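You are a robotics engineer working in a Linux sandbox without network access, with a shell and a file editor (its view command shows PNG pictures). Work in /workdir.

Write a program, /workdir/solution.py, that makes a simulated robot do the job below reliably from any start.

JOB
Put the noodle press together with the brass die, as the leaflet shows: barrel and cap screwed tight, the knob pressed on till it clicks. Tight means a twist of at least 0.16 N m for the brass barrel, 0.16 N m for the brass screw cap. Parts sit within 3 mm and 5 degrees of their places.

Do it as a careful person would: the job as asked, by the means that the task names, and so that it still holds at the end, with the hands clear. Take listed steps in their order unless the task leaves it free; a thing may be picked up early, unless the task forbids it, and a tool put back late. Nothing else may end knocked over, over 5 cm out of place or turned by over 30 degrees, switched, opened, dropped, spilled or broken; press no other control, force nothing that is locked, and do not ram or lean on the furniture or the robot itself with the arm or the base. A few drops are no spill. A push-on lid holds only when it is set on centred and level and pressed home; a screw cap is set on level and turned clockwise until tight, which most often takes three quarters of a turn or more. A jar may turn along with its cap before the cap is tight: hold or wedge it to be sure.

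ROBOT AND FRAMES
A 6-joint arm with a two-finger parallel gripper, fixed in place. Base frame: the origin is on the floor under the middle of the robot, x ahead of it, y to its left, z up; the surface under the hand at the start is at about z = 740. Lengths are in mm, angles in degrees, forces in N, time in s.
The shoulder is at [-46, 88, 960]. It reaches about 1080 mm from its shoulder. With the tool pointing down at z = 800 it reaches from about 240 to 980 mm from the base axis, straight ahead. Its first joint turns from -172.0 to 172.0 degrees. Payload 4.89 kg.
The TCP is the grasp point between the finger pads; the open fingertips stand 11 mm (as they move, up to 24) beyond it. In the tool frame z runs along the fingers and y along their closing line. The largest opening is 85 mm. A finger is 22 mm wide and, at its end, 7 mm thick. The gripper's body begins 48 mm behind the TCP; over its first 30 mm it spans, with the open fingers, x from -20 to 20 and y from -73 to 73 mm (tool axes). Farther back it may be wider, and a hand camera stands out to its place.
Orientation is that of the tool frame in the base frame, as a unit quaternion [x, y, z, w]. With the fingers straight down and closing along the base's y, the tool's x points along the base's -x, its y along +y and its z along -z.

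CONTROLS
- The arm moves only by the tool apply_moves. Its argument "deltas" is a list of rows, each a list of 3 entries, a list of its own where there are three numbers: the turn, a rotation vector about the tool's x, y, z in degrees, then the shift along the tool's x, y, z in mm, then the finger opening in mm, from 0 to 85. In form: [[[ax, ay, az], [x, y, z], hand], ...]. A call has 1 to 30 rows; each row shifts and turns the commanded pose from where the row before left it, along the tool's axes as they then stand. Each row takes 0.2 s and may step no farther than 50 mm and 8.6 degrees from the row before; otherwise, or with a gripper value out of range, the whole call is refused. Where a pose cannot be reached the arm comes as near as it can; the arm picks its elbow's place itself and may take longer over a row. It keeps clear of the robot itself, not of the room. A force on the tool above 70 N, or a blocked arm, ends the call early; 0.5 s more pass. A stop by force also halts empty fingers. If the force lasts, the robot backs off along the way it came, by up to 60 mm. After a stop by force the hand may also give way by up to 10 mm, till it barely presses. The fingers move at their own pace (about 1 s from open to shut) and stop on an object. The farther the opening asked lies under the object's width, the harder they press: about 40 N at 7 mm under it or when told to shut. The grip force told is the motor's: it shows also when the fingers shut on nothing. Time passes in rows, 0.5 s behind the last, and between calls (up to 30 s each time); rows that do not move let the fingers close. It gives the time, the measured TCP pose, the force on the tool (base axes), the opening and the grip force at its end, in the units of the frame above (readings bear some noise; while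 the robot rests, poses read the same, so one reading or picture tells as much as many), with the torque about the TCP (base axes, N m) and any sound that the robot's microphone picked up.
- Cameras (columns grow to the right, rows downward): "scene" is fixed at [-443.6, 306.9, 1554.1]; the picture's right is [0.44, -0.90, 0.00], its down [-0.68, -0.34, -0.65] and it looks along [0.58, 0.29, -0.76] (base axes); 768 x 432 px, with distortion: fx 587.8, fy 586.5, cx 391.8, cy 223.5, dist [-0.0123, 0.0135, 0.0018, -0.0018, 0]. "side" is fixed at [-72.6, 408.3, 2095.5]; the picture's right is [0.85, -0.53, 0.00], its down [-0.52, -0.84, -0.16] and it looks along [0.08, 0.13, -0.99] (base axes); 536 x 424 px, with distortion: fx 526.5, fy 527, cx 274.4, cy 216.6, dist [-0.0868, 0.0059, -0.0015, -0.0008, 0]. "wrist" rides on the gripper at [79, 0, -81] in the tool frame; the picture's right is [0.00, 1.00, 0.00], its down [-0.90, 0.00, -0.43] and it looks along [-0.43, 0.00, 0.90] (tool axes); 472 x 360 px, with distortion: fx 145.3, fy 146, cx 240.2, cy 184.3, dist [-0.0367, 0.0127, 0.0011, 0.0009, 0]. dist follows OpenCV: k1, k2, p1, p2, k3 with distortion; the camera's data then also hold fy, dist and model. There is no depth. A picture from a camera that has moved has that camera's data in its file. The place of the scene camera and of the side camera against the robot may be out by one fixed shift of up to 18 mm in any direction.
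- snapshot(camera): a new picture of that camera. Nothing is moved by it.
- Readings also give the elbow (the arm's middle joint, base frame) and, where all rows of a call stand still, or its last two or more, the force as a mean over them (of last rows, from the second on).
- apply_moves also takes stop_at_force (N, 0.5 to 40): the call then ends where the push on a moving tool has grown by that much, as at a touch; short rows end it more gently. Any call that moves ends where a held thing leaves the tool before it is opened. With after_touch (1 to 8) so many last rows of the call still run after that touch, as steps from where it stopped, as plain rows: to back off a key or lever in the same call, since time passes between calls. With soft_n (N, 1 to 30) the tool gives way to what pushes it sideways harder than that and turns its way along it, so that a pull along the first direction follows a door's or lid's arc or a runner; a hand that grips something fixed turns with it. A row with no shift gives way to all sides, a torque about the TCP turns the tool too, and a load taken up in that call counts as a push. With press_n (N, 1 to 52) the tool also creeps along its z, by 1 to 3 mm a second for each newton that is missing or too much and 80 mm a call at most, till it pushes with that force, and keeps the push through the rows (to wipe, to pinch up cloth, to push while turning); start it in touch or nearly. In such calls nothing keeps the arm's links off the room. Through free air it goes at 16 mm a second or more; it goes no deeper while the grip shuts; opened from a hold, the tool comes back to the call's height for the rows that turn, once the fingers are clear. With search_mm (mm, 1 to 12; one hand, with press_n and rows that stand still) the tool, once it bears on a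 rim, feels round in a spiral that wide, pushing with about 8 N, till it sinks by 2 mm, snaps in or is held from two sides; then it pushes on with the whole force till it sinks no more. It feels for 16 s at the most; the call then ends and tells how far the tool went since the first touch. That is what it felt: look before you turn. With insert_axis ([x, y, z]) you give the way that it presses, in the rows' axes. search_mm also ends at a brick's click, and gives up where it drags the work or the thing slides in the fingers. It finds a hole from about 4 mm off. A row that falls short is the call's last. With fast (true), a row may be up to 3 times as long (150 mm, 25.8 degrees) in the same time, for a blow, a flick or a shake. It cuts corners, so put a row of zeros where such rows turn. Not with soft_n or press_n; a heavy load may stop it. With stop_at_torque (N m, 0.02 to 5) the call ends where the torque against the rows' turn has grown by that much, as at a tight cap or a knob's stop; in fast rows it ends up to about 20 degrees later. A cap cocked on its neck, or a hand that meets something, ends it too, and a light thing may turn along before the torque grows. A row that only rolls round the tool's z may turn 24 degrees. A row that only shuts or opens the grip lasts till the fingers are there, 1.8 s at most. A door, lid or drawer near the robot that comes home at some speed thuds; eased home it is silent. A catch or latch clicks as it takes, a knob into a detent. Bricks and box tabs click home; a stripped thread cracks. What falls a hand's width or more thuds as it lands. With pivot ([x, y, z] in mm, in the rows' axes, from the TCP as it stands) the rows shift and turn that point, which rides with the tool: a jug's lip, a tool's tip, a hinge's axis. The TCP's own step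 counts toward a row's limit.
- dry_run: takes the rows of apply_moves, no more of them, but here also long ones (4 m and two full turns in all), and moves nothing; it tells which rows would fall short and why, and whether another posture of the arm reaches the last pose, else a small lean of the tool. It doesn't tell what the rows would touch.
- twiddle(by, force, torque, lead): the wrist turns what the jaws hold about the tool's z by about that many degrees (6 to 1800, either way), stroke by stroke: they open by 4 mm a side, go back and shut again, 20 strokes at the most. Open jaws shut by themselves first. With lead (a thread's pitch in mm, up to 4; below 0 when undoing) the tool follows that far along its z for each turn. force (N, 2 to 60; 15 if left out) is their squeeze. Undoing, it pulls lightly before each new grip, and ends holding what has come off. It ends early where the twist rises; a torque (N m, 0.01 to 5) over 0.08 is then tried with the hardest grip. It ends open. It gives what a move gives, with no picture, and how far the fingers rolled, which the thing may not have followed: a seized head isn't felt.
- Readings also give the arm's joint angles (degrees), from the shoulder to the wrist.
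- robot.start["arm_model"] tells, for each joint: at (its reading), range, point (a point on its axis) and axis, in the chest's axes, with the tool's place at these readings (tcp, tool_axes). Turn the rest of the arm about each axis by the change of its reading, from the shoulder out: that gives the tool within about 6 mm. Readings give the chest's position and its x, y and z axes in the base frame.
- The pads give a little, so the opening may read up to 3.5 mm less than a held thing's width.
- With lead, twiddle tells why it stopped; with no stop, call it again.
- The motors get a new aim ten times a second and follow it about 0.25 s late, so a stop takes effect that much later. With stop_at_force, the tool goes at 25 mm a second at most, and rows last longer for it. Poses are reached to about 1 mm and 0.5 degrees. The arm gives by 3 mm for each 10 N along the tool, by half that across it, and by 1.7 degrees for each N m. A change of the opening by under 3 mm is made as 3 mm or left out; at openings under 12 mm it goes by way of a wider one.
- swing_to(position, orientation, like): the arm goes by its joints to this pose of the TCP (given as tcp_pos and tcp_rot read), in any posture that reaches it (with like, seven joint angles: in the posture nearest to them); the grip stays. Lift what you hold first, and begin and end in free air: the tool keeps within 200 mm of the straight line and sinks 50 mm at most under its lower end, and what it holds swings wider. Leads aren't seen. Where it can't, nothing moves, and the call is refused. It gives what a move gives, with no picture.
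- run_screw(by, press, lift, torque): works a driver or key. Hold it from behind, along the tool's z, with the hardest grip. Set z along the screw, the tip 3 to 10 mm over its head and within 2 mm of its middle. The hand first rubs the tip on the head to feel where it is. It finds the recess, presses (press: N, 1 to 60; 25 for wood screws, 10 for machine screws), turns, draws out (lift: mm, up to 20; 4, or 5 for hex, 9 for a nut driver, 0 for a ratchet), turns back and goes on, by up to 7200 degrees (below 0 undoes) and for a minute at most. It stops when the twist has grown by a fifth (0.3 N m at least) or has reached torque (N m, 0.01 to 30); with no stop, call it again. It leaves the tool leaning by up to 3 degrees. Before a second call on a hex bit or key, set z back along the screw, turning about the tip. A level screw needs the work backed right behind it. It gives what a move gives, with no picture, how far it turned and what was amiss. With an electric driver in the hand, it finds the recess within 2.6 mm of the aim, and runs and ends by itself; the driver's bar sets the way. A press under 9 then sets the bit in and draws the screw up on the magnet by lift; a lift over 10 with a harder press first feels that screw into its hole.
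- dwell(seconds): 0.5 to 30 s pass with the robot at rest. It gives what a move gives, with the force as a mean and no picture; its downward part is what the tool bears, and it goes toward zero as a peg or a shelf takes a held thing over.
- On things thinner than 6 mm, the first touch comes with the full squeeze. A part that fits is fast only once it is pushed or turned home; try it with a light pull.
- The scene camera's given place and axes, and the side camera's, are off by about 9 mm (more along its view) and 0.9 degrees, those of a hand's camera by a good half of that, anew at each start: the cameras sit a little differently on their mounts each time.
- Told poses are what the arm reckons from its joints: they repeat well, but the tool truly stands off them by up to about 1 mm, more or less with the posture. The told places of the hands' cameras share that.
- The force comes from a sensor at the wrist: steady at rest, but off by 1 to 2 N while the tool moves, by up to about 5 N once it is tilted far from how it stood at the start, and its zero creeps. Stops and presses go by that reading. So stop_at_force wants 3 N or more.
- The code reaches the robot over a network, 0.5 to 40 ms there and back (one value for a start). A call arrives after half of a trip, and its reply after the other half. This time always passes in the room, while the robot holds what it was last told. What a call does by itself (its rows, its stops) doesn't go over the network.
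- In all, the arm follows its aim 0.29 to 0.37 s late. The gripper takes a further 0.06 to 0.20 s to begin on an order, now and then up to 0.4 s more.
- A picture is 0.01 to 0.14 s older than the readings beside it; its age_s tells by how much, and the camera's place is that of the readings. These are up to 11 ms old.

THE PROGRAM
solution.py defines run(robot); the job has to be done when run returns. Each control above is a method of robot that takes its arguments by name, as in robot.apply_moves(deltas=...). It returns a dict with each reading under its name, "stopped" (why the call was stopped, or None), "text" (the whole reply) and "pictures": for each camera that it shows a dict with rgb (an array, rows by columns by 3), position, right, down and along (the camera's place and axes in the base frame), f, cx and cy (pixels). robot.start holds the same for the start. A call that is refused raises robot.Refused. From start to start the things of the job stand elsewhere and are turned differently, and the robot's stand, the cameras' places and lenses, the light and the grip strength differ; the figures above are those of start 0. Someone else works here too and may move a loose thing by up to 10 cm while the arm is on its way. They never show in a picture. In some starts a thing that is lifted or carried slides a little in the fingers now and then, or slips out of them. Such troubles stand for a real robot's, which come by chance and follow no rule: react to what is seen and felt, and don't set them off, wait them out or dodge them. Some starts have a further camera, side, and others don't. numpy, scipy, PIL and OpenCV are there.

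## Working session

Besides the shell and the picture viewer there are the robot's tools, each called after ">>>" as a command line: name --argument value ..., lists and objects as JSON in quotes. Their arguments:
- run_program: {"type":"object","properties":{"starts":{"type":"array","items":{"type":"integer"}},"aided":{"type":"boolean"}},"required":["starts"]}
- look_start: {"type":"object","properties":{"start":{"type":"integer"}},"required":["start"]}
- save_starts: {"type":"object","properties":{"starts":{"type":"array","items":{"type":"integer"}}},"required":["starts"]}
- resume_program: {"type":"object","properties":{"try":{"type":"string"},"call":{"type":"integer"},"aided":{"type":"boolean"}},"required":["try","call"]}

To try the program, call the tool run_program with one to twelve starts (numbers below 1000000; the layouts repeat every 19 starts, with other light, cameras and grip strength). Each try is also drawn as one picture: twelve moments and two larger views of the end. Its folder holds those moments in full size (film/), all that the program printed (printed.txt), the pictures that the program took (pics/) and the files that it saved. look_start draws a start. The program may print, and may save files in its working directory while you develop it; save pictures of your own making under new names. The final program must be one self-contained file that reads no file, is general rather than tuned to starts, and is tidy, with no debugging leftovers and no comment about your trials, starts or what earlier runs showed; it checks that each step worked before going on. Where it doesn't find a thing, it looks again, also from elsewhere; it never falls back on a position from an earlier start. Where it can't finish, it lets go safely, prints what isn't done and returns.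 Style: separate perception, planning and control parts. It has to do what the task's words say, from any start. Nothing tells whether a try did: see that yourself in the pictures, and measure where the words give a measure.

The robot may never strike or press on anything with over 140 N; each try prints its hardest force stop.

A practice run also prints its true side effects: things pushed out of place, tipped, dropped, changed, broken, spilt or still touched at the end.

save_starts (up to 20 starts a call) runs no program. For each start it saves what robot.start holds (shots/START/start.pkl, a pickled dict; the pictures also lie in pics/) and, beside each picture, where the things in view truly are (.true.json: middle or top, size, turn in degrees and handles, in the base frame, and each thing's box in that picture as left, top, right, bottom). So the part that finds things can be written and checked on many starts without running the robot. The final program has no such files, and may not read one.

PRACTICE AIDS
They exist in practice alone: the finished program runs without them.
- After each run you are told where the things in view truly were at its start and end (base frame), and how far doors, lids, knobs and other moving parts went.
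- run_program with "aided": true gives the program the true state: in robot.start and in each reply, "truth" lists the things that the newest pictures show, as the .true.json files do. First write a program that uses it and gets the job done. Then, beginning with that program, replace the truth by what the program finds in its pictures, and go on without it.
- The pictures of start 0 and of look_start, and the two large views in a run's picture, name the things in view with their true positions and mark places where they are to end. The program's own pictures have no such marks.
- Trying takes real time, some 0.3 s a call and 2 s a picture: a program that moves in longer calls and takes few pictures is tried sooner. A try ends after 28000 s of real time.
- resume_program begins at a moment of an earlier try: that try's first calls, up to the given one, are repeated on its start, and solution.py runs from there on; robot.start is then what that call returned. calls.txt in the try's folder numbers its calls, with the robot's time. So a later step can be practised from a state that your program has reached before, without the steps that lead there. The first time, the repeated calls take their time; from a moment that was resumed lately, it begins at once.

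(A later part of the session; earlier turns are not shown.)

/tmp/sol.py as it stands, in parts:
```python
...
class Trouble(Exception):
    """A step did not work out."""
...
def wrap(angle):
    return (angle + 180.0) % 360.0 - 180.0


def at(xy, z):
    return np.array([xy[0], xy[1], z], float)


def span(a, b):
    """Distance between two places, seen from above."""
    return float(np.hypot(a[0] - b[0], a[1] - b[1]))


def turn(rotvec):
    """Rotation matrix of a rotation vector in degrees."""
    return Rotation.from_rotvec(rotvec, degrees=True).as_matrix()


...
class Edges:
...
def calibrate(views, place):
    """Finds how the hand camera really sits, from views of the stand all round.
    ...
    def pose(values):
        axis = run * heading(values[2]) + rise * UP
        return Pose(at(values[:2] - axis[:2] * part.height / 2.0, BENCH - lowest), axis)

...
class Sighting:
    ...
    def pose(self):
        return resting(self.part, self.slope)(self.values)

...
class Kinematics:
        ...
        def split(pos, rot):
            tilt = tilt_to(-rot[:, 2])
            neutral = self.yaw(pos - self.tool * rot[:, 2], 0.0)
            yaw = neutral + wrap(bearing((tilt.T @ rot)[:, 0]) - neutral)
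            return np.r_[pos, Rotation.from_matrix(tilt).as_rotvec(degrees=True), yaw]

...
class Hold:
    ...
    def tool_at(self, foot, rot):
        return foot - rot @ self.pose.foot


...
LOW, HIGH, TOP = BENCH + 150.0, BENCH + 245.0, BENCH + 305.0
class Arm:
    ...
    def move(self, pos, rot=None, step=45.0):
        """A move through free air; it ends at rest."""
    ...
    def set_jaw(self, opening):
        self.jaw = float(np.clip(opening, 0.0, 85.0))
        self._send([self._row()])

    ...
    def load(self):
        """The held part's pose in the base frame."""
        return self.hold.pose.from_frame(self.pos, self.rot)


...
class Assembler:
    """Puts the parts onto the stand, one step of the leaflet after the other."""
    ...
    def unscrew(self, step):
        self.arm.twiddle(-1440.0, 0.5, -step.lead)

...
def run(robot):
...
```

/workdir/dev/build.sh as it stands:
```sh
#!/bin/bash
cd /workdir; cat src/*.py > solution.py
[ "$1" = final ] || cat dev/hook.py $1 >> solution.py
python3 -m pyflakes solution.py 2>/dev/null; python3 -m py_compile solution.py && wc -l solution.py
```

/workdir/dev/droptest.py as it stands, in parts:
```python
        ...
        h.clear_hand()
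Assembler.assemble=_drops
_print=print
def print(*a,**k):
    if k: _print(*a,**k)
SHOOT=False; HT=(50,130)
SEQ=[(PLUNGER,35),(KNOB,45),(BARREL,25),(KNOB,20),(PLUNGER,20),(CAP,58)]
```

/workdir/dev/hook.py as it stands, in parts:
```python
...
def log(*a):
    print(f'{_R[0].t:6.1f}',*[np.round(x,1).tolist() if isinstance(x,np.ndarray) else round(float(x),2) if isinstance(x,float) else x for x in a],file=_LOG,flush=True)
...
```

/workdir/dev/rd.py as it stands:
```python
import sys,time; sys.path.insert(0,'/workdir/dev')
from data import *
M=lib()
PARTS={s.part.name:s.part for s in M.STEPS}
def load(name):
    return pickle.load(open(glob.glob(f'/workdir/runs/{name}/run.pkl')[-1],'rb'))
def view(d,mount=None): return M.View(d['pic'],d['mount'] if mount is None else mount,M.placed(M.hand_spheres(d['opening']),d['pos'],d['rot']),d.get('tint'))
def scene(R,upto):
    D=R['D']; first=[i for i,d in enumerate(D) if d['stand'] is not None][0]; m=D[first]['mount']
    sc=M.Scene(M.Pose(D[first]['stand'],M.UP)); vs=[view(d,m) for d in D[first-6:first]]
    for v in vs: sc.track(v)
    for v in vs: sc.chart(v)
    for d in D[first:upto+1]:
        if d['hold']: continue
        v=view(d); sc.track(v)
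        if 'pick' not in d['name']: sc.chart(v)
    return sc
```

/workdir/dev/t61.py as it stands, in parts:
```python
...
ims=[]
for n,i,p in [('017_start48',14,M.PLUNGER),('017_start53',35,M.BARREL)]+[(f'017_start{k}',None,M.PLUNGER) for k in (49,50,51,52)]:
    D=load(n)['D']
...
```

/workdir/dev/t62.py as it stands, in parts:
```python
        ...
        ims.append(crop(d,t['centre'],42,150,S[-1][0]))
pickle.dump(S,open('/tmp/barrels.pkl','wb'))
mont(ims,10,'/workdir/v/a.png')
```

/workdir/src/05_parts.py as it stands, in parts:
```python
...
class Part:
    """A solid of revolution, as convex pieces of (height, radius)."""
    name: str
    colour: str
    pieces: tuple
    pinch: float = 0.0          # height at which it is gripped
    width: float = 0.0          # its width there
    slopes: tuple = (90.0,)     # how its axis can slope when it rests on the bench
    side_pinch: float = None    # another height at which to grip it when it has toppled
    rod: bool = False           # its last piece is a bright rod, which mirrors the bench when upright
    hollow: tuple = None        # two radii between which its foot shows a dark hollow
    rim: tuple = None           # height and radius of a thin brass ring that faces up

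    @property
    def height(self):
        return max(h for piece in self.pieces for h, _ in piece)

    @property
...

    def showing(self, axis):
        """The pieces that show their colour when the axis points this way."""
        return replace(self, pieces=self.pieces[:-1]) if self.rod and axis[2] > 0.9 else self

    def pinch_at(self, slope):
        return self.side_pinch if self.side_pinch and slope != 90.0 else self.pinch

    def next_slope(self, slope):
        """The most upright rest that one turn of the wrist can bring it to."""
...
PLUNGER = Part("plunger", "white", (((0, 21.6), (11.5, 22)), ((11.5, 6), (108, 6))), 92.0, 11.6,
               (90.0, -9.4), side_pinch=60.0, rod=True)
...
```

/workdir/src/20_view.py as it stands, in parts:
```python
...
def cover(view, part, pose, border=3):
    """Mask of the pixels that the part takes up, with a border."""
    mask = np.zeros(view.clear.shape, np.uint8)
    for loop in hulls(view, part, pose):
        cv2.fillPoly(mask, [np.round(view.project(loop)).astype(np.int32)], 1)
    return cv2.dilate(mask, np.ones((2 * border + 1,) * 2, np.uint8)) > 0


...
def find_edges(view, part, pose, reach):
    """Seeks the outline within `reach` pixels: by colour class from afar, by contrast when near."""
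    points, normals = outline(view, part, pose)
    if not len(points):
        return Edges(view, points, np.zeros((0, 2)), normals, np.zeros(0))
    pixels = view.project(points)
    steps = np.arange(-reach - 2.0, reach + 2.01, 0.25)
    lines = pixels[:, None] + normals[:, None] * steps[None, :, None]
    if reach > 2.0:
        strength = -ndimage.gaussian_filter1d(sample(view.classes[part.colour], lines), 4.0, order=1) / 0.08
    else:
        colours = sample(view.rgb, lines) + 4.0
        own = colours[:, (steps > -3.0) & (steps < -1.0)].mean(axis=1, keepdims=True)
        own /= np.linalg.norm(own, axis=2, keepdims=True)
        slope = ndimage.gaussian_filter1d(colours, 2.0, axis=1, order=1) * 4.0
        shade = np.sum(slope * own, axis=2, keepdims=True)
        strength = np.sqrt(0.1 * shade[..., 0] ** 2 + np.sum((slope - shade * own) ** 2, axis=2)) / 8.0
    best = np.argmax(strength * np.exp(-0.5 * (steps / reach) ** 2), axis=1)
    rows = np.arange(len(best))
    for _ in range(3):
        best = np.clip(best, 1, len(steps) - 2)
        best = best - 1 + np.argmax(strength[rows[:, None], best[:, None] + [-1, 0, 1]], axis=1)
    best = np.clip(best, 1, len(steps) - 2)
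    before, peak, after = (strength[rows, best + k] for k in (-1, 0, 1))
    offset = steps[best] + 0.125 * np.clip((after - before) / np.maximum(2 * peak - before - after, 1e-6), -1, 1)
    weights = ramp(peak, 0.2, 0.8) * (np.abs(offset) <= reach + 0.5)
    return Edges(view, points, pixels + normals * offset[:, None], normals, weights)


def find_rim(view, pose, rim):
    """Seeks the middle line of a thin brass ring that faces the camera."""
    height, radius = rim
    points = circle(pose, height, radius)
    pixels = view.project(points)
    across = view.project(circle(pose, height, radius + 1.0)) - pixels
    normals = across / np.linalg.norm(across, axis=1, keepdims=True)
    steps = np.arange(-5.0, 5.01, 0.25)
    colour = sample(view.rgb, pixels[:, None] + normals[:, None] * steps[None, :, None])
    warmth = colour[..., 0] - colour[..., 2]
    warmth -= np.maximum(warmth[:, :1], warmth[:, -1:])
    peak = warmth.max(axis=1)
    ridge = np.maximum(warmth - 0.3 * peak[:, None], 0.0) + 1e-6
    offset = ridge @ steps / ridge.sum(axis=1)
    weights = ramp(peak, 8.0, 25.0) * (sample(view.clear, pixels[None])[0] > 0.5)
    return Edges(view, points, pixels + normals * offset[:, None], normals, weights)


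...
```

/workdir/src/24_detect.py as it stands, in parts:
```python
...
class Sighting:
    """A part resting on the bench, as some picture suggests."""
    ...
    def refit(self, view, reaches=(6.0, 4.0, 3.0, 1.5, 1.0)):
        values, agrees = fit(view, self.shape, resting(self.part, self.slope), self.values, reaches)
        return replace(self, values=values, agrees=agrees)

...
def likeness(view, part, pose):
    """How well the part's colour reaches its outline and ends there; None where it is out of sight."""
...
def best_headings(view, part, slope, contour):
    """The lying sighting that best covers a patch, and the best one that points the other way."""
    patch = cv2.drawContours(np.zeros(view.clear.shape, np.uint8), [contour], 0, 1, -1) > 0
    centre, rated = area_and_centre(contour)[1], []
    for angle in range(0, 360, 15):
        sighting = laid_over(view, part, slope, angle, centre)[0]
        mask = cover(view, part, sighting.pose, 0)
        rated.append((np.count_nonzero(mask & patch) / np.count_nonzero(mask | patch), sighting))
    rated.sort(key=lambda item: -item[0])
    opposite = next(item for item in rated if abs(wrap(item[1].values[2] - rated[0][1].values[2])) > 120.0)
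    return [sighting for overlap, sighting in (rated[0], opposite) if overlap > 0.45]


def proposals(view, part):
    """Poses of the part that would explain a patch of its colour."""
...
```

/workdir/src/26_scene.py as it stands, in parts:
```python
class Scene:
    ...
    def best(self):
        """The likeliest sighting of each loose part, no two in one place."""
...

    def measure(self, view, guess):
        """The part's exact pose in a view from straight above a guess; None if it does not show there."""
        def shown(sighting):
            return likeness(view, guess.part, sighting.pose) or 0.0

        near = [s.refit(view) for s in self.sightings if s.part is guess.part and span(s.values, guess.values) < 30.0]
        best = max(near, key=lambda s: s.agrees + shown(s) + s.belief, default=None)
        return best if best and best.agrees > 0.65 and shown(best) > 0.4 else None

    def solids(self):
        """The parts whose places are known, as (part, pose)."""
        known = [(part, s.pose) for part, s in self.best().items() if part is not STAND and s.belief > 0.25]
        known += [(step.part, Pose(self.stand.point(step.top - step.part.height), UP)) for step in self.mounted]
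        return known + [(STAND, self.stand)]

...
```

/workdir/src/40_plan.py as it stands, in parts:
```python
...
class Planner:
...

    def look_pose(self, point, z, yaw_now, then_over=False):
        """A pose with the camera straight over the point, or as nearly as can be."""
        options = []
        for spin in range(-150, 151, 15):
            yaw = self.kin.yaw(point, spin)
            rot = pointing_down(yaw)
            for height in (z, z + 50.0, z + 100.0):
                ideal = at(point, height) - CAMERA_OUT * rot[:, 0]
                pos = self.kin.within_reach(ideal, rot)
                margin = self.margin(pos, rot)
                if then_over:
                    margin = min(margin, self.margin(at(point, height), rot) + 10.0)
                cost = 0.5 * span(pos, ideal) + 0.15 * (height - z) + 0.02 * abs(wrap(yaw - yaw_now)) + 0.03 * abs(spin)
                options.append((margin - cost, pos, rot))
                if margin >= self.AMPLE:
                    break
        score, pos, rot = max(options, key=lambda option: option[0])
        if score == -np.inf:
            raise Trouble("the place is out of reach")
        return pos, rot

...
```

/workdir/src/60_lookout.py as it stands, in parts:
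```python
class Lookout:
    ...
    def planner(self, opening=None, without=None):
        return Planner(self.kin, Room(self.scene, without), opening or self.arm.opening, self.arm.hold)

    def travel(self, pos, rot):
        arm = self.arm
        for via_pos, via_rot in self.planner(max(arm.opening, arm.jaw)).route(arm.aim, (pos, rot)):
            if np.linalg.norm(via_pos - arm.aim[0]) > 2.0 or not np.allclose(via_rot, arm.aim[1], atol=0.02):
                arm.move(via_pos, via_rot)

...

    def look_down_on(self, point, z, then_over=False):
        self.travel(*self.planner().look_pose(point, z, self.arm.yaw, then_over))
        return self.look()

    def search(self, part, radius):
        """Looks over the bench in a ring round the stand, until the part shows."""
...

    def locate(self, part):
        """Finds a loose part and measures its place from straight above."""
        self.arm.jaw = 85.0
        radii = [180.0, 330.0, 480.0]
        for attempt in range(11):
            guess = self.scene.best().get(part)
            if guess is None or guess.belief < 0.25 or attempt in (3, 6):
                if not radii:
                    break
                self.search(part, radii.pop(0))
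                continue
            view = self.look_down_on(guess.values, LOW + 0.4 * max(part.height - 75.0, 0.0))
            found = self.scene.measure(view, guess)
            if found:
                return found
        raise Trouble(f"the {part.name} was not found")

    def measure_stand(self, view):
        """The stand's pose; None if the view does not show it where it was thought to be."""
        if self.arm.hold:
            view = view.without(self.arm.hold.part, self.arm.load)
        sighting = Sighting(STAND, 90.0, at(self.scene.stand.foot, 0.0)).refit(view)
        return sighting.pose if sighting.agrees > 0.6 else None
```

View /workdir/v/a.png

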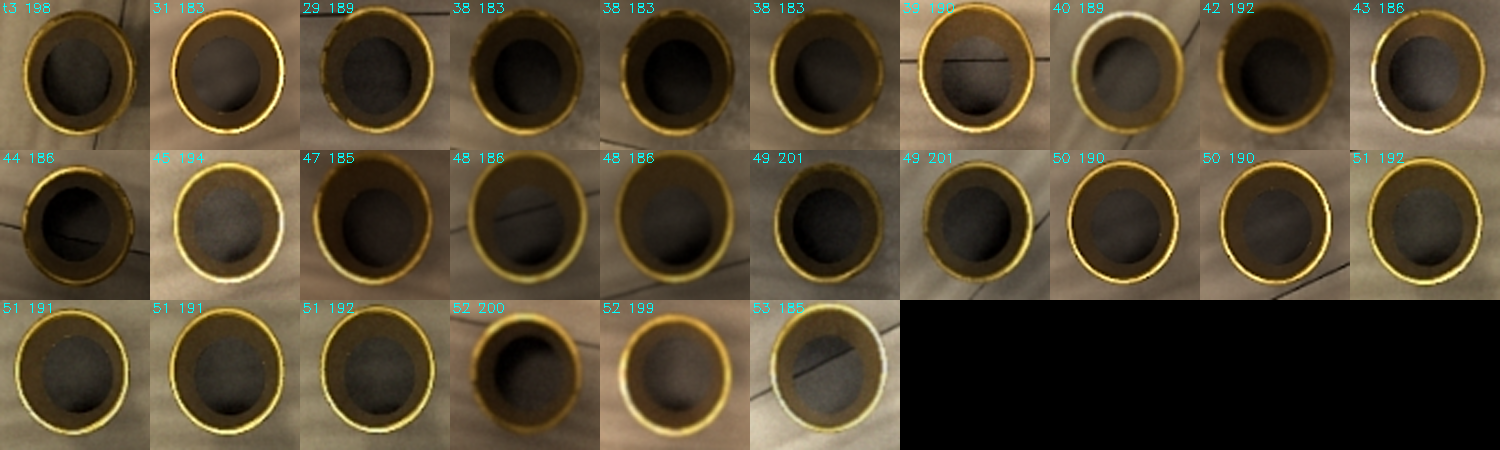

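```bash
cd /workdir && python3 - <<'E'
def sub(f,a,b):
    s=open(f).read(); assert a in s,(f,a); open(f,'w').write(s.replace(a,b,1))
def cut(f,a,b,new):
    s=open(f).read(); i=s.index(a); j=s.index(b,i) if b else len(s); open(f,'w').write(s[:i]+new+s[j:])
cut('src/20_view.py','    warmth = colour[..., 0] - colour[..., 2]','    offset = ridge','''    shine = sum(np.maximum(signal - np.maximum(signal[:, :1], signal[:, -1:]), 0.0)
                for signal in (colour[..., 0] - colour[..., 2], 0.6 * colour[..., 0]))
    peak = shine.max(axis=1)
    ridge = np.maximum(shine - 0.3 * peak[:, None], 0.0) + 1e-6
''')
cut('src/05_parts.py','    def showing','    def pinch_at','''    def showing(self, axis):
        """What shows of it when its axis points this way: a lying rod only along its back, an upright one not."""
        if not self.rod:
            return self
        back = tuple((height, 0.7 * radius) for height, radius in self.pieces[-1])
        return replace(self, pieces=self.pieces[:-1] + ((back,) if axis[2] < 0.9 else ()))

''')
sub('src/05_parts.py','its last piece is a bright rod, which mirrors the bench when upright','its last piece is a polished rod, which mirrors the bench')
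cut('src/26_scene.py','    def measure','    def solids','''    def measure(self, view, guess):
        """The part's exact pose in a view from straight above a guess, and how well the view bears it out (0 to 2)."""
        near = [s.refit(view) for s in self.sightings if s.part is guess.part and span(s.values, guess.values) < 30.0]
        rated = [(s, s.agrees + min(likeness(view, s.part, s.pose) or 0.0, 0.2 + s.agrees)) for s in near]
        return max(rated, key=lambda item: item[1] + item[0].belief, default=(None, 0.0))

''')
cut('src/60_lookout.py','    def locate','    def measure_stand','''    def locate(self, part):
        """Finds a loose part and measures its place from straight above."""
        self.arm.jaw = 85.0
        radii = [180.0, 330.0, 480.0]
        for attempt in range(12):
            guess = self.scene.best().get(part)
            if guess is None or guess.belief < 0.25 or attempt in (3, 6, 9):
                if not radii:
                    break
                self.search(part, radii.pop(0))
                continue
            z = LOW + 0.4 * max(part.height - 75.0, 0.0) + 20.0 * (attempt % 2)
            view = self.look_down_on(guess.values, z, spin=(0.0, 0.0, 90.0, -90.0)[attempt % 4])
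            found, quality = self.scene.measure(view, guess)
            if quality > max(1.3 - 0.05 * attempt, 1.0):
                return found
        raise Trouble(f"the {part.name} was not found")

''')
sub('src/60_lookout.py','''    def look_down_on(self, point, z, then_over=False):
        self.travel(*self.planner().look_pose(point, z, self.arm.yaw, then_over))''','''    def look_down_on(self, point, z, spin=0.0, then_over=False):
        self.travel(*self.planner().look_pose(point, z, self.arm.yaw, spin, then_over))''')
sub('src/40_plan.py','''    def look_pose(self, point, z, yaw_now, then_over=False):
        """A pose with the camera straight over the point, or as nearly as can be."""''','''    def look_pose(self, point, z, yaw_now, best_spin=0.0, then_over=False):
        """A pose with the camera straight over the point, or as nearly as can be."""''')
sub('src/40_plan.py','''                cost = 0.5 * span(pos, ideal) + 0.15 * (height - z) + 0.02 * abs(wrap(yaw - yaw_now)) + 0.03 * abs(spin)
''','''                cost = 0.5 * span(pos, ideal) + 0.15 * (height - z)
                cost += 0.02 * abs(wrap(yaw - yaw_now)) + 0.03 * abs(spin - best_spin)
''')
sub('src/24_detect.py','mask = cover(view, part, sighting.pose, 0)','mask = cover(view, sighting.shape, sighting.pose, 0)')
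E
cd dev; cat > t63.py <<'E'
from replay import *
o=[]
for n,i,d,c in pickle.load(open('/tmp/barrels.pkl','rb')):
    v=view(d); a=M.Sighting(M.BARREL,90.,M.at(c,0)+[1.5,-1,0]).refit(v); o.append([*(a.values[:2]-c[:2]),a.agrees])
o=np.array(o); print(np.round(o.mean(0),2),np.round(o.std(0),2),np.round(o.min(0),2),np.round(o.max(0),2))
for k in range(48,54):
    D=load(f'017_start{k}')['D']; i=[j for j,d in enumerate(D) if d['name']=='locate' and d['truth']['plunger']['tilt']>50][0]
    v=view(D[i]); c=D[i]['truth']['plunger']['centre']
    for s in M.proposals(v,M.PLUNGER):
        if M.span(s.values,c)<30: s=s.refit(v); print(k,s.slope,np.round(s.values-M.at(c,0),1),round(s.agrees,2),round(M.likeness(v,M.PLUNGER,s.pose),2))
for f in sorted(glob.glob('/workdir/runs/01[357]*/run.pkl')):
    D=pickle.load(open(f,'rb'))['D']; fs=[i for i,d in enumerate(D) if d['stand'] is not None]
    if not fs: continue
    vs=[view(d,np.zeros(6)) for d in D[fs[0]-6:fs[0]]]; m,st,a=M.calibrate(vs,D[fs[0]]['stand'])
    print(f.split('/')[-2][-2:],np.round(m-D[fs[0]]['mount'],2).tolist(),round(a,2),end=' | ')
E
python3 t63.py
```

```text
[ 0.14 -0.26  1.  ] [0.5  0.35 0.  ] [-0.86 -0.79  1.  ] [1.27 0.59 1.  ]
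48 -9.4 [-0.   1.  50.7] 0.55 0.65
49 -9.4 [-6.000e-01  1.000e-01  2.046e+02] 0.57 0.8
50 -9.4 [ 1.8 -2.1  2.3] 0.48 0.85
51 -9.4 [  0.7   1.6 116.3] 0.65 0.91
52 -9.4 [  0.8  -0.4 252.8] 0.42 0.82
53 -9.4 [ 3.000e-01 -2.000e-01  3.422e+02] 0.61 0.88
29 [-0.07, -0.09, 0.18, 0.0, 0.01, 0.01] 0.97 | 38 [-0.12, -0.08, 0.16, -0.0, 0.02, 0.02] 0.99 | 39 [-0.15, -0.04, 0.26, 0.01, 0.03, 0.03] 0.99 | 40 [-0.43, 0.03, 0.36, 0.03, 0.07, 0.08] 0.98 | 42 [-0.31, -0.08, 0.13, -0.01, 0.05, 0.08] 0.99 | 43 [-0.29, -0.02, 0.31, 0.02, 0.05, 0.05] 0.98 | 44 [-0.19, 0.01, 0.28, 0.02, 0.03, 0.04] 0.98 | 45 [-0.35, -0.02, 0.35, 0.02, 0.06, 0.07] 0.98 | 47 [-0.19, -0.16, 0.13, -0.02, 0.03, 0.05] 0.92 | 46 [-0.07, -0.04, 0.13, 0.0, 0.01, 0.02] 0.95 | 48 [-0.24, -0.17, 0.15, -0.02, 0.04, 0.06] 0.92 | 49 [0.03, -0.07, 0.14, -0.0, -0.0, -0.01] 0.99 | 50 [-0.03, -0.09, 0.14, -0.01, 0.0, 0.01] 0.97 | 51 [-0.04, -0.12, 0.2, -0.01, 0.01, 0.0] 0.98 | 52 [-0.11, -0.03, 0.27, 0.01, 0.02, 0.02] 0.98 | 53 [-0.02, -0.12, 0.26, -0.01, 0.0, 0.0] 0.96 | 
```

```bash
cd /workdir && python3 - <<'E'
def sub(f,a,b):
    s=open(f).read(); assert a in s,(f,a); open(f,'w').write(s.replace(a,b,1))
sub('src/20_view.py','    if reach > 2.0:\n','    if reach > 2.0 or part.rod and pose.axis[2] < 0.9:\n')
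sub('src/20_view.py','by colour class from afar, by contrast when near."""','by colour class from afar or on a polished rod, else by contrast."""')
E
cd dev; cat > t63.py <<'E'
from replay import *
np.set_printoptions(suppress=True)
V=[]
for k in range(48,54):
    D=load(f'017_start{k}')['D']; i=[j for j,d in enumerate(D) if d['name']=='locate' and d['truth']['plunger']['tilt']>50][0]
    V.append((view(D[i]),D[i]['truth']['plunger']['centre']))
for r,rd,h in ((6,22,11.5),(7,22,11.5),(7,23,12.5),(8,23,12.5)):
  P=M.replace(M.PLUNGER,pieces=(((0,rd),(h,rd)),((h,r),(108,r)))); out=[]
  for v,c in V:
    for s in M.proposals(v,P):
        if M.span(s.values,c)<30: s=s.refit(v); out.append(f"{np.round(s.values[:2]-c[:2],1)} {s.agrees:.2f} {M.likeness(v,P,s.pose):.2f}")
  print(r,rd,h,*out,sep=' | ')
E
python3 t63.py
```

```text
6 | 22 | 11.5 | [ 0.5 -0.5] 0.43 0.78 | [ 0.6 -0.5] 0.67 0.83 | [ 1.1 -1.5] 0.65 0.85 | [-0.1  0.3] 0.83 0.92 | [0.3 0.7] 0.82 0.84 | [-0.6 -0.2] 0.74 0.86
7 | 22 | 11.5 | [ 0.7 -0.3] 0.79 0.84 | [ 0.4 -0.5] 0.78 0.84 | [ 1.3 -1.6] 0.82 0.87 | [-0.2  0.7] 0.80 0.92 | [0.2 0.6] 0.83 0.85 | [-0.2 -0.3] 0.77 0.88
7 | 23 | 12.5 | [ 0.8 -0.1] 0.73 0.85 | [ 0.3 -0.8] 0.74 0.83 | [ 1.6 -1.6] 0.72 0.91 | [-0.4  1.1] 0.79 0.93 | [0.2 0.4] 0.74 0.84 | [ 0.2 -0.5] 0.75 0.88
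8 | 23 | 12.5 | [1.  0.1] 0.73 0.84 | [-0.1 -0.8] 0.70 0.82 | [ 1.9 -1.5] 0.71 0.90 | [0.1 1.6] 0.56 0.83 | [0.2 0.3] 0.73 0.85 | [ 0.4 -0.6] 0.74 0.85
```

```bash
cd /workdir && sed -i 's/0.7 \* radius/0.8 * radius/' src/05_parts.py && python3 - <<'E'
s=open('/workdir/dev/droptest.py').read()
s=s[:s.index('Assembler.assemble=_drops')]
s+='''
_print=print
def print(*a,**k):
    if k: _print(*a,**k)
SHOOT=False; HT=(30,70); SEQ=[(PLUNGER,35),(PLUNGER,40),(PLUNGER,30)]
_bring=Assembler.bring; _screw=Assembler.screw; _once=set(); _assemble=Assembler.assemble
def first(*k):
    if k in _once: return False
    _once.add(k); return True
def bring(self,step):
    _bring(self,step); arm=self.arm
    if MODE[0]=='over' and first(step.part.name):
        arm.move(arm.aim[0]+MODE[1]*arm.rot[:,0]); log('SABOTAGE let go'); arm.set_jaw(step.part.width+5); arm.set_jaw(0 if step.part is PLUNGER else step.part.width+5); raise Trouble('test slip')
    if MODE[0]=='tilt' and step.lead and first(step.part.name):
        foot=arm.load.foot; rot=arm.rot@turn([0,MODE[1],0]); arm.move(arm.hold.tool_at(foot,rot),rot); log('SABOTAGE tilt')
def screw(self,step):
    _screw(self,step)
    if MODE[0]=='undo' and first(step.part.name):
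        log('SABOTAGE undo'); self.unscrew(step); raise Trouble('test undo')
def assemble(self):
    global MODE
    p=self.scene.stand.foot[:2]
    MODE=min(MODES,key=lambda m:span(m[0],p))[1]; log('MODE',MODE)
    (_drops if MODE[0]=='drops' else _assemble)(self)
Assembler.bring=bring; Assembler.screw=screw; Assembler.assemble=assemble
MODES=[((81,739),('drops',)),((111,839),('drops',)),((437,480),('drops',)),((-3,738),('over',0.)),((-8,781),('over',7.)),((7,769),('tilt',7.)),((47,783),('undo',))]
'''
open('/workdir/dev/sabotage.py','w').write(s)
E
dev/build.sh dev/sabotage.py
```

```text
1676 solution.py
```

>>> run_program --starts '[48,49,52,51,39,42,43]' --aided true

```text
start 48: the program ran to its end; ended at 386 s after 195 calls; force stops 0; side effects: none; picture: runs/018_start48/film.png
truly, at the start (base frame, mm): press stand middle [81.0, 739.0, 781.0], turned -75.0 degrees; brass noodle die middle [-68.0, 585.0, 745.0], turned 146.0 degrees; plunger middle [44.0, 601.0, 794.0], turned -94.0 degrees; brass barrel middle [-84.0, 786.0, 768.0], turned 57.0 degrees; brass screw cap middle [249.0, 720.0, 747.0], turned 62.0 degrees; red knob middle [169.0, 610.0, 755.0], turned -17.0 degrees; steel ribbon die middle [-170.0, 695.0, 745.0], turned 0.0 degrees
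truly, at the end (base frame, mm): press stand middle [81.0, 739.0, 781.0], turned -75.0 degrees; brass noodle die middle [-68.0, 585.0, 745.0], turned 146.0 degrees; plunger middle [281.0, 500.0, 794.0], turned -14.0 degrees; brass barrel middle [-84.0, 786.0, 768.0], turned 57.0 degrees; brass screw cap middle [249.0, 720.0, 747.0], turned 62.0 degrees; red knob middle [169.0, 610.0, 755.0], turned -17.0 degrees; long green strip middle [368.0, 690.0, 764.0], turned 90.0 degrees; long green strip middle [404.0, 690.0, 764.0], turned 90.0 degrees; long green strip middle [440.0, 690.0, 764.0], turned 90.0 degrees

start 49: the program ran to its end; ended at 395 s after 195 calls; force stops 0; side effects: none; picture: runs/018_start49/film.png
truly, at the start (base frame, mm): press stand middle [111.0, 839.0, 781.0], turned -27.0 degrees; brass noodle die middle [-2.0, 695.0, 745.0], turned -88.0 degrees; plunger middle [319.0, 823.0, 794.0], turned -110.0 degrees; brass barrel middle [-44.0, 875.0, 768.0], turned -75.0 degrees; brass screw cap middle [99.0, 601.0, 747.0], turned -47.0 degrees; red knob middle [266.0, 675.0, 755.0], turned -103.0 degrees; long green strip middle [418.0, 790.0, 764.0], turned 90.0 degrees; long green strip middle [454.0, 790.0, 764.0], turned 90.0 degrees; long green strip middle [490.0, 790.0, 764.0], turned 90.0 degrees
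truly, at the end (base frame, mm): press stand middle [111.0, 839.0, 781.0], turned -27.0 degrees; brass noodle die middle [-2.0, 695.0, 745.0], turned -88.0 degrees; plunger middle [-209.0, 640.0, 794.0], turned 119.0 degrees; brass barrel middle [-44.0, 875.0, 768.0], turned -75.0 degrees; brass screw cap middle [99.0, 601.0, 747.0], turned -47.0 degrees; red knob middle [266.0, 675.0, 755.0], turned -103.0 degrees; steel ribbon die middle [-120.0, 795.0, 745.0], turned 0.0 degrees

start 52: the program ran to its end; ended at 374 s after 204 calls; force stops 0; side effects: none; picture: runs/018_start52/film.png
truly, at the start (base frame, mm): press stand middle [437.0, 480.0, 781.0], turned -30.0 degrees; brass noodle die middle [233.0, 554.0, 745.0], turned 116.0 degrees; plunger middle [399.0, 282.0, 794.0], turned -97.0 degrees; brass barrel middle [381.0, 649.0, 768.0], turned -101.0 degrees; brass screw cap middle [549.0, 353.0, 747.0], turned 49.0 degrees; red knob middle [280.0, 417.0, 755.0], turned 11.0 degrees; long green strip middle [703.0, 202.0, 764.0], turned 45.0 degrees; long green strip middle [677.0, 228.0, 764.0], turned 45.0 degrees; long green strip middle [728.0, 177.0, 764.0], turned 45.0 degrees; slotted pan middle [841.0, 64.0, 754.0], turned -45.0 degrees
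truly, at the end (base frame, mm): press stand middle [437.0, 480.0, 781.0], turned -30.0 degrees; brass noodle die middle [233.0, 554.0, 745.0], turned 116.0 degrees; plunger middle [437.0, 200.0, 794.0], turned -123.0 degrees; brass barrel middle [381.0, 649.0, 768.0], turned -101.0 degrees; brass screw cap middle [549.0, 353.0, 747.0], turned 49.0 degrees; red knob middle [280.0, 417.0, 755.0], turned 11.0 degrees; long green strip middle [677.0, 228.0, 764.0], turned 45.0 degrees; long green strip middle [703.0, 202.0, 764.0], turned 45.0 degrees; long green strip middle [728.0, 177.0, 764.0], turned 45.0 degrees

start 51: the program ran to its end; ended at 234 s after 124 calls; force stops 10, the hardest at 102 N; side effects: press barrel is still touched; picture: runs/018_start51/film.png
truly, at the start (base frame, mm): press stand middle [-3.0, 738.0, 781.0], turned -68.0 degrees; brass noodle die middle [-177.0, 827.0, 745.0], turned 68.0 degrees; plunger middle [173.0, 661.0, 794.0], turned 119.0 degrees; brass barrel middle [-10.0, 560.0, 768.0], turned 149.0 degrees; brass screw cap middle [172.0, 833.0, 747.0], turned -9.0 degrees; red knob middle [-154.0, 568.0, 755.0], turned -28.0 degrees; steel ribbon die middle [-220.0, 695.0, 745.0], turned 0.0 degrees
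truly, at the end (base frame, mm): press stand middle [-3.0, 533.0, 782.0], turned -70.0 degrees; brass noodle die middle [-3.0, 533.0, 823.0], turned -33.0 degrees; plunger middle [173.0, 661.0, 794.0], turned 119.0 degrees; brass barrel middle [-3.0, 533.0, 860.0], turned -168.0 degrees; brass screw cap middle [172.0, 833.0, 747.0], turned -9.0 degrees; red knob middle [-154.0, 568.0, 755.0], turned -28.0 degrees; steel ribbon die middle [-220.0, 695.0, 745.0], turned 0.0 degrees; long green strip middle [318.0, 690.0, 764.0], turned 90.0 degrees; long green strip middle [354.0, 690.0, 764.0], turned 90.0 degrees; long green strip middle [390.0, 690.0, 764.0], turned 90.0 degrees

start 39: the program ran to its end; ended at 1092 s after 468 calls; force stops 0; side effects: none; picture: runs/018_start39/film.png
truly, at the start (base frame, mm): press stand middle [-8.0, 781.0, 781.0], turned 12.0 degrees; brass noodle die middle [126.0, 673.0, 745.0], turned -88.0 degrees; plunger middle [297.0, 678.0, 794.0], turned 6.0 degrees; brass barrel middle [-78.0, 572.0, 768.0], turned -103.0 degrees; brass screw cap middle [130.0, 582.0, 747.0], turned -56.0 degrees; red knob middle [320.0, 830.0, 755.0], turned -144.0 degrees; steel ribbon die middle [-170.0, 745.0, 745.0], turned 0.0 degrees
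truly, at the end (base frame, mm): press stand middle [-8.0, 780.0, 781.0], turned 19.0 degrees; brass noodle die middle [-8.0, 780.0, 823.0], turned -74.0 degrees; plunger middle [15.0, 812.0, 913.0], turned -12.0 degrees; brass barrel middle [-8.0, 780.0, 856.0], turned 108.0 degrees; brass screw cap middle [130.0, 582.0, 747.0], turned -56.0 degrees; red knob middle [320.0, 830.0, 755.0], turned -144.0 degrees; dough trough middle [-410.0, 915.0, 775.0], turned 2.0 degrees; steel ribbon die middle [-170.0, 745.0, 745.0], turned 0.0 degrees

start 42: the program ran to its end; ended at 126 s after 63 calls; force stops 0; side effects: none; picture: runs/018_start42/film.png
truly, at the start (base frame, mm): press stand middle [7.0, 769.0, 781.0], turned 5.0 degrees; brass noodle die middle [-147.0, 670.0, 745.0], turned -30.0 degrees; plunger middle [186.0, 770.0, 794.0], turned -179.0 degrees; brass barrel middle [-192.0, 830.0, 768.0], turned -156.0 degrees; brass screw cap middle [170.0, 686.0, 747.0], turned 151.0 degrees; red knob middle [245.0, 732.0, 755.0], turned 89.0 degrees
truly, at the end (base frame, mm): press stand middle [7.0, 769.0, 781.0], turned 5.0 degrees; brass noodle die middle [7.0, 769.0, 823.0], turned -22.0 degrees; plunger middle [186.0, 770.0, 794.0], turned -179.0 degrees; brass barrel middle [-192.0, 830.0, 768.0], turned -156.0 degrees; brass screw cap middle [170.0, 686.0, 747.0], turned 151.0 degrees; red knob middle [245.0, 732.0, 755.0], turned 89.0 degrees; noodle press leaflet middle [-12.0, 1026.0, 873.0], turned 3.0 degrees; steel ribbon die middle [-170.0, 745.0, 745.0], turned 0.0 degrees

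start 43: the program ran to its end; ended at 415 s after 128 calls; force stops 8, the hardest at 78 N; side effects: press barrel is still touched; picture: runs/018_start43/film.png
truly, at the start (base frame, mm): press stand middle [47.0, 783.0, 781.0], turned 7.0 degrees; brass noodle die middle [-132.0, 890.0, 745.0], turned -90.0 degrees; plunger middle [66.0, 595.0, 794.0], turned -150.0 degrees; brass barrel middle [-94.0, 661.0, 768.0], turned 129.0 degrees; brass screw cap middle [268.0, 852.0, 747.0], turned 119.0 degrees; red knob middle [168.0, 686.0, 755.0], turned -116.0 degrees; long green strip middle [418.0, 740.0, 764.0], turned 90.0 degrees; long green strip middle [454.0, 740.0, 764.0], turned 90.0 degrees; long green strip middle [490.0, 740.0, 764.0], turned 90.0 degrees
truly, at the end (base frame, mm): press stand middle [-71.0, 617.0, 782.0], turned -123.0 degrees; brass noodle die middle [-71.0, 616.0, 823.0], turned 7.0 degrees; plunger middle [66.0, 595.0, 794.0], turned -150.0 degrees; brass barrel middle [-71.0, 617.0, 860.0], turned 1.0 degrees; brass screw cap middle [268.0, 852.0, 747.0], turned 119.0 degrees; red knob middle [168.0, 686.0, 755.0], turned -116.0 degrees; steel ribbon die middle [-120.0, 745.0, 745.0], turned 0.0 degrees; dough trough middle [-360.0, 915.0, 775.0], turned 2.0 degrees; noodle press leaflet middle [48.0, 1057.0, 873.0], turned -3.0 degrees
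```

```bash
cd /workdir; grep -h "RESULT" runs/018_*/log.txt | cut -c8-36 | sort | uniq -c; echo == 51; grep -v "get_bear\|locate\| pick" runs/018_start51/log.txt | sed 's/stopped in row//; s/the force on the tool changed by as much/touch/' | cut -c1-210 | head -32; echo == 43;  grep -v "get_bear\|locate\| pick" runs/018_start43/log.txt | sed 's/stopped in row//; s/the force on the tool changed by as much/touch/' | cut -c1-230 | sed -n 10,24p
```

```text
      1 RESULT plunger tilt 0 OK ([-1
      1 RESULT plunger tilt 0 OK ([12
      1 RESULT plunger tilt 0 OK ([43
      2 RESULT plunger tilt 99 OK ([-
      1 RESULT plunger tilt 99 OK ([2
      2 RESULT plunger tilt 99 OK ([4
== 51
  29.5 MODE ('over', 0.0)
  64.6 bring #33 p14 [-2.6, 737.2, 740.0] ([-3.0, 738.0, 781.0], 0, -68.0) held ([-3.0, 737.0, 840.0], 0, -25.0)
  66.4 SABOTAGE let go
  75.9    # 41 apply_moves {'stop_at_force': 5.0} [-2.9, 737.7, 851.9] F [0.0, 0.1, 0.7] Tz 0.02 o 0.0  8: touch a []
  78.6    # 42 apply_moves {'press_n': 15.0} [-2.9, 737.6, 851.8] F [-0.2, -3.4, 14.5] Tz 0.02 o 0.0  []
  81.0    # 44 apply_moves {'stop_at_force': 5.0} [-2.9, 737.5, 851.9] F [0.0, 0.7, 1.2] Tz 0.02 o 0.0  4: touch a []
  82.1 press_home #45 p14 brass die 87.5 88.0
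 114.6    # 59 apply_moves {'stop_at_force': 4.0} [-9.7, 535.9, 798.7] F [0.3, -0.3, -1.8] Tz 0.03 o 50.8  20: touch  []
 118.1 set_down #61 p17 [-9.5, 535.6, 850.5] 90.0 [-2.6, 537.2, 372.3]
 143.3 bring #76 p22 [-2.8, 737.6, 740.0] ([-3.0, 738.0, 781.0], 0, -68.0) held ([-2.0, 738.0, 877.0], 0, -166.0)
 145.2 SABOTAGE let go
 154.3    # 84 apply_moves {'stop_at_force': 5.0} [-5.7, 714.2, 921.4] F [-0.1, 0.1, 1.4] Tz 0.02 o 0.0  5: touch a []
 155.4 press_home #85 p22 barrel 157.0 153.0
 177.0    # 89 twiddle {'by': -1440.0, 'force': 30, 'torque': 0.5, 'lead': -1.7} [-2.6, 737.9, 882.6] F [0.1, -0.1, 0.4] Tz 0.01 o 64.0 the twist at the wrist rose to the torque asked for ['fingers rolled: -12.
 177.0 take_off #89 p22 64.0
 177.0 check_seat #89 p22 TROUBLE the barrel is not home
 186.1    # 94 apply_moves {} [-2.7, 540.6, 868.3] F [-1.0, -4.7, -1.3] Tz -0.02 o 50.4  6: the force on the tool passed its limit at  []
 186.1 clear_hand/set_down #94 p22 TROUBLE a move fell short ( 6: the force on the tool passed its limit at 102 N (the readings are from after the stop); the commanded pose is now the measured one)
 192.0    # 98 apply_moves {} [-3.3, 537.2, 867.9] F [-2.3, -2.9, -2.1] Tz -0.02 o 50.4  5: the force on the tool passed its limit at  []
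 192.0 clear_hand/set_down #98 p22 TROUBLE a move fell short ( 5: the force on the tool passed its limit at 70 N (the readings are from after the stop); the commanded pose is now the measured one)
 196.9    # 101 apply_moves {} [-3.1, 538.1, 867.0] F [0.8, -5.4, 2.6] Tz 0.04 o 50.8  6: the force on the tool passed its limit at  []
 196.9 clear_hand/set_down #101 p22 TROUBLE a move fell short ( 6: the force on the tool passed its limit at 90 N (the readings are from after the stop); the commanded pose is now the measured one)
 201.9    # 104 apply_moves {} [-2.9, 537.8, 867.0] F [0.3, -5.8, 2.0] Tz 0.05 o 51.2  6: the force on the tool passed its limit at  []
 201.9 clear_hand/set_down #104 p22 TROUBLE a move fell short ( 6: the force on the tool passed its limit at 96 N (the readings are from after the stop); the commanded pose is now the measured one)
 206.7    # 107 apply_moves {} [-2.7, 537.7, 867.2] F [-1.8, -3.4, -1.5] Tz -0.01 o 50.8  5: the force on the tool passed its limit at  []
 206.7 clear_hand/set_down #107 p22 TROUBLE a move fell short ( 5: the force on the tool passed its limit at 79 N (the readings are from after the stop); the commanded pose is now the measured one)
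 211.6    # 110 apply_moves {} [-2.5, 537.7, 867.1] F [1.3, -6.2, 1.8] Tz -0.02 o 50.8  6: the force on the tool passed its limit at  []
 211.6 clear_hand/set_down #110 p22 TROUBLE a move fell short ( 6: the force on the tool passed its limit at 98 N (the readings are from after the stop); the commanded pose is now the measured one)
 216.6    # 113 apply_moves {} [-2.8, 537.0, 867.1] F [0.8, -5.2, 2.0] Tz 0.06 o 50.8  6: the force on the tool passed its limit at  []
 216.6 clear_hand/set_down #113 p22 TROUBLE a move fell short ( 6: the force on the tool passed its limit at 95 N (the readings are from after the stop); the commanded pose is now the measured one)
 222.6    # 117 apply_moves {} [-3.3, 536.8, 867.4] F [0.3, -5.5, 1.8] Tz 0.04 o 51.2  6: the force on the tool passed its limit at  []
 222.6 clear_hand/set_down #117 p22 TROUBLE a move fell short ( 6: the force on the tool passed its limit at 94 N (the readings are from after the stop); the commanded pose is now the measured one)
== 43
 126.1 set_down #60 p17 [-70.3, 597.7, 834.5] -3.3 [-72.6, 583.2, 439.9]
 155.6    # 73 apply_moves {'stop_at_force': 4.0} [-65.5, 580.8, 798.7] F [0.7, 0.1, -1.7] Tz 0.03 o 50.9  20: touch  []
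 159.6 set_down #75 p20 [-65.5, 580.6, 850.9] 90.0 [-72.6, 583.2, 519.9]
 185.1 bring #90 p25 [47.6, 783.3, 740.0] ([47.0, 783.0, 781.0], 0, 7.0) held ([48.0, 784.0, 878.0], 0, -23.0)
 189.0    # 91 apply_moves {'stop_at_force': 6.0} [47.3, 783.6, 883.6] F [-0.2, 0.8, -1.3] Tz 0.0 o 50.9  12: touch  []
 189.0 insert #91 p25 82.6 [47.3, 783.6, 883.6]
 244.5    # 92 twiddle {'by': 720.0, 'force': 30, 'torque': 0.24, 'lead': 1.7} [47.2, 783.2, 881.3] F [1.0, 0.0, 0.3] Tz 0.0 o 64.3  ['fingers rolled: 720.0']
 284.3    # 93 twiddle {'by': 720.0, 'force': 30, 'torque': 0.24, 'lead': 1.7} [46.9, 783.0, 879.7] F [1.7, 0.7, 0.7] Tz 0.0 o 64.3 the twist at the wrist rose to the torque asked for ['fingers rolled: 350.0']
 284.3 SABOTAGE undo
 356.2    # 94 twiddle {'by': -1440.0, 'force': 30, 'torque': 0.5, 'lead': -1.7} [47.3, 783.1, 883.2] F [1.2, 0.2, 1.4] Tz 0.01 o 64.3  ['fingers rolled: -880.0']
 368.1 clear_hand/set_down #99 p25 TROUBLE a move fell short (None)
 371.1 clear_hand #101 p25 TROUBLE a move fell short (None)
 375.8    # 104 apply_moves {} [-72.5, 624.1, 868.0] F [2.0, -1.6, -16.7] Tz -0.01 o 50.4  5: the force on the tool passed its limit at  []
 375.8 clear_hand/set_down #104 p25 TROUBLE a move fell short ( 5: the force on the tool passed its limit at 70 N (the readings are from after the stop); the commanded pose is now the measured one)
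 380.9    # 107 apply_moves {} [-72.3, 626.2, 868.2] F [0.4, -4.7, -11.0] Tz 0.0 o 50.4  6: the force on the tool passed its limit at  []
```

```bash
cd /workdir && echo == 42; grep -v "   #" runs/018_start42/log.txt | tail -8 | cut -c1-200; echo == 39; grep -v "   #\|get_bear\|locate #\| pick #\|search #" runs/018_start39/log.txt | cut -c1-150 | head -32
```

```text
== 42
 114.5 locate #55 p20 TROUBLE the place is out of reach
 117.4 locate #56 p20 TROUBLE the place is out of reach
 118.5 locate #57 p20 TROUBLE the place is out of reach
 119.6 locate #58 p20 TROUBLE the place is out of reach
 120.8 locate #59 p20 TROUBLE the place is out of reach
 121.9 locate #60 p20 TROUBLE the place is out of reach
 123.1 locate #61 p20 TROUBLE the place is out of reach
 126.3 cpu 30.19
== 39
  28.6 MODE ('over', 7.0)
  66.7 bring #33 p14 [-8.0, 780.4, 740.0] ([-8.0, 781.0, 781.0], 0, 12.0) held ([-8.0, 781.0, 840.0], 0, -76.0)
  68.7 SABOTAGE let go
  84.7 press_home #45 p14 brass die 87.4 88.0
 118.9 set_down #61 p17 [-102.0, 535.1, 834.6] -3.3 [-88.0, 540.4, 201.5]
 153.7 set_down #76 p20 [-89.4, 546.6, 850.5] 90.0 [-88.0, 540.4, 461.5]
 178.2 bring #91 p25 [-7.9, 780.7, 740.0] ([-8.0, 781.0, 781.0], 0, 12.0) held ([-8.0, 781.0, 878.0], 0, 101.0)
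 180.0 SABOTAGE let go
 190.7 press_home #100 p25 barrel 157.0 153.0
 211.6 take_off #104 p25 64.4
 211.6 check_seat #104 p25 TROUBLE the barrel is not home
 228.7 set_down #112 p25 [-87.9, 620.9, 850.7] 90.0 [-87.9, 620.7, 461.3]
 251.2 bring #127 p30 [-8.2, 779.8, 740.0] ([-8.0, 780.0, 781.0], 0, 21.0) held ([-8.0, 780.0, 877.0], 0, 102.0)
 255.6 insert #128 p30 82.9 [-7.4, 780.1, 884.1]
 358.6 press_home #137 p30 barrel 152.6 153.0
 383.1 bring #153 p35 [-8.8, 779.7, 740.0] ([-8.0, 780.0, 781.0], 0, 19.0) held ([-8.0, 780.0, 959.0], 0, 1.0)
 384.9 SABOTAGE let go
 398.7 press_home #162 p35 plunger None 196.0
 398.7 check_seat #162 p35 TROUBLE the plunger is not on the press
1092.4 cpu 147.23
```

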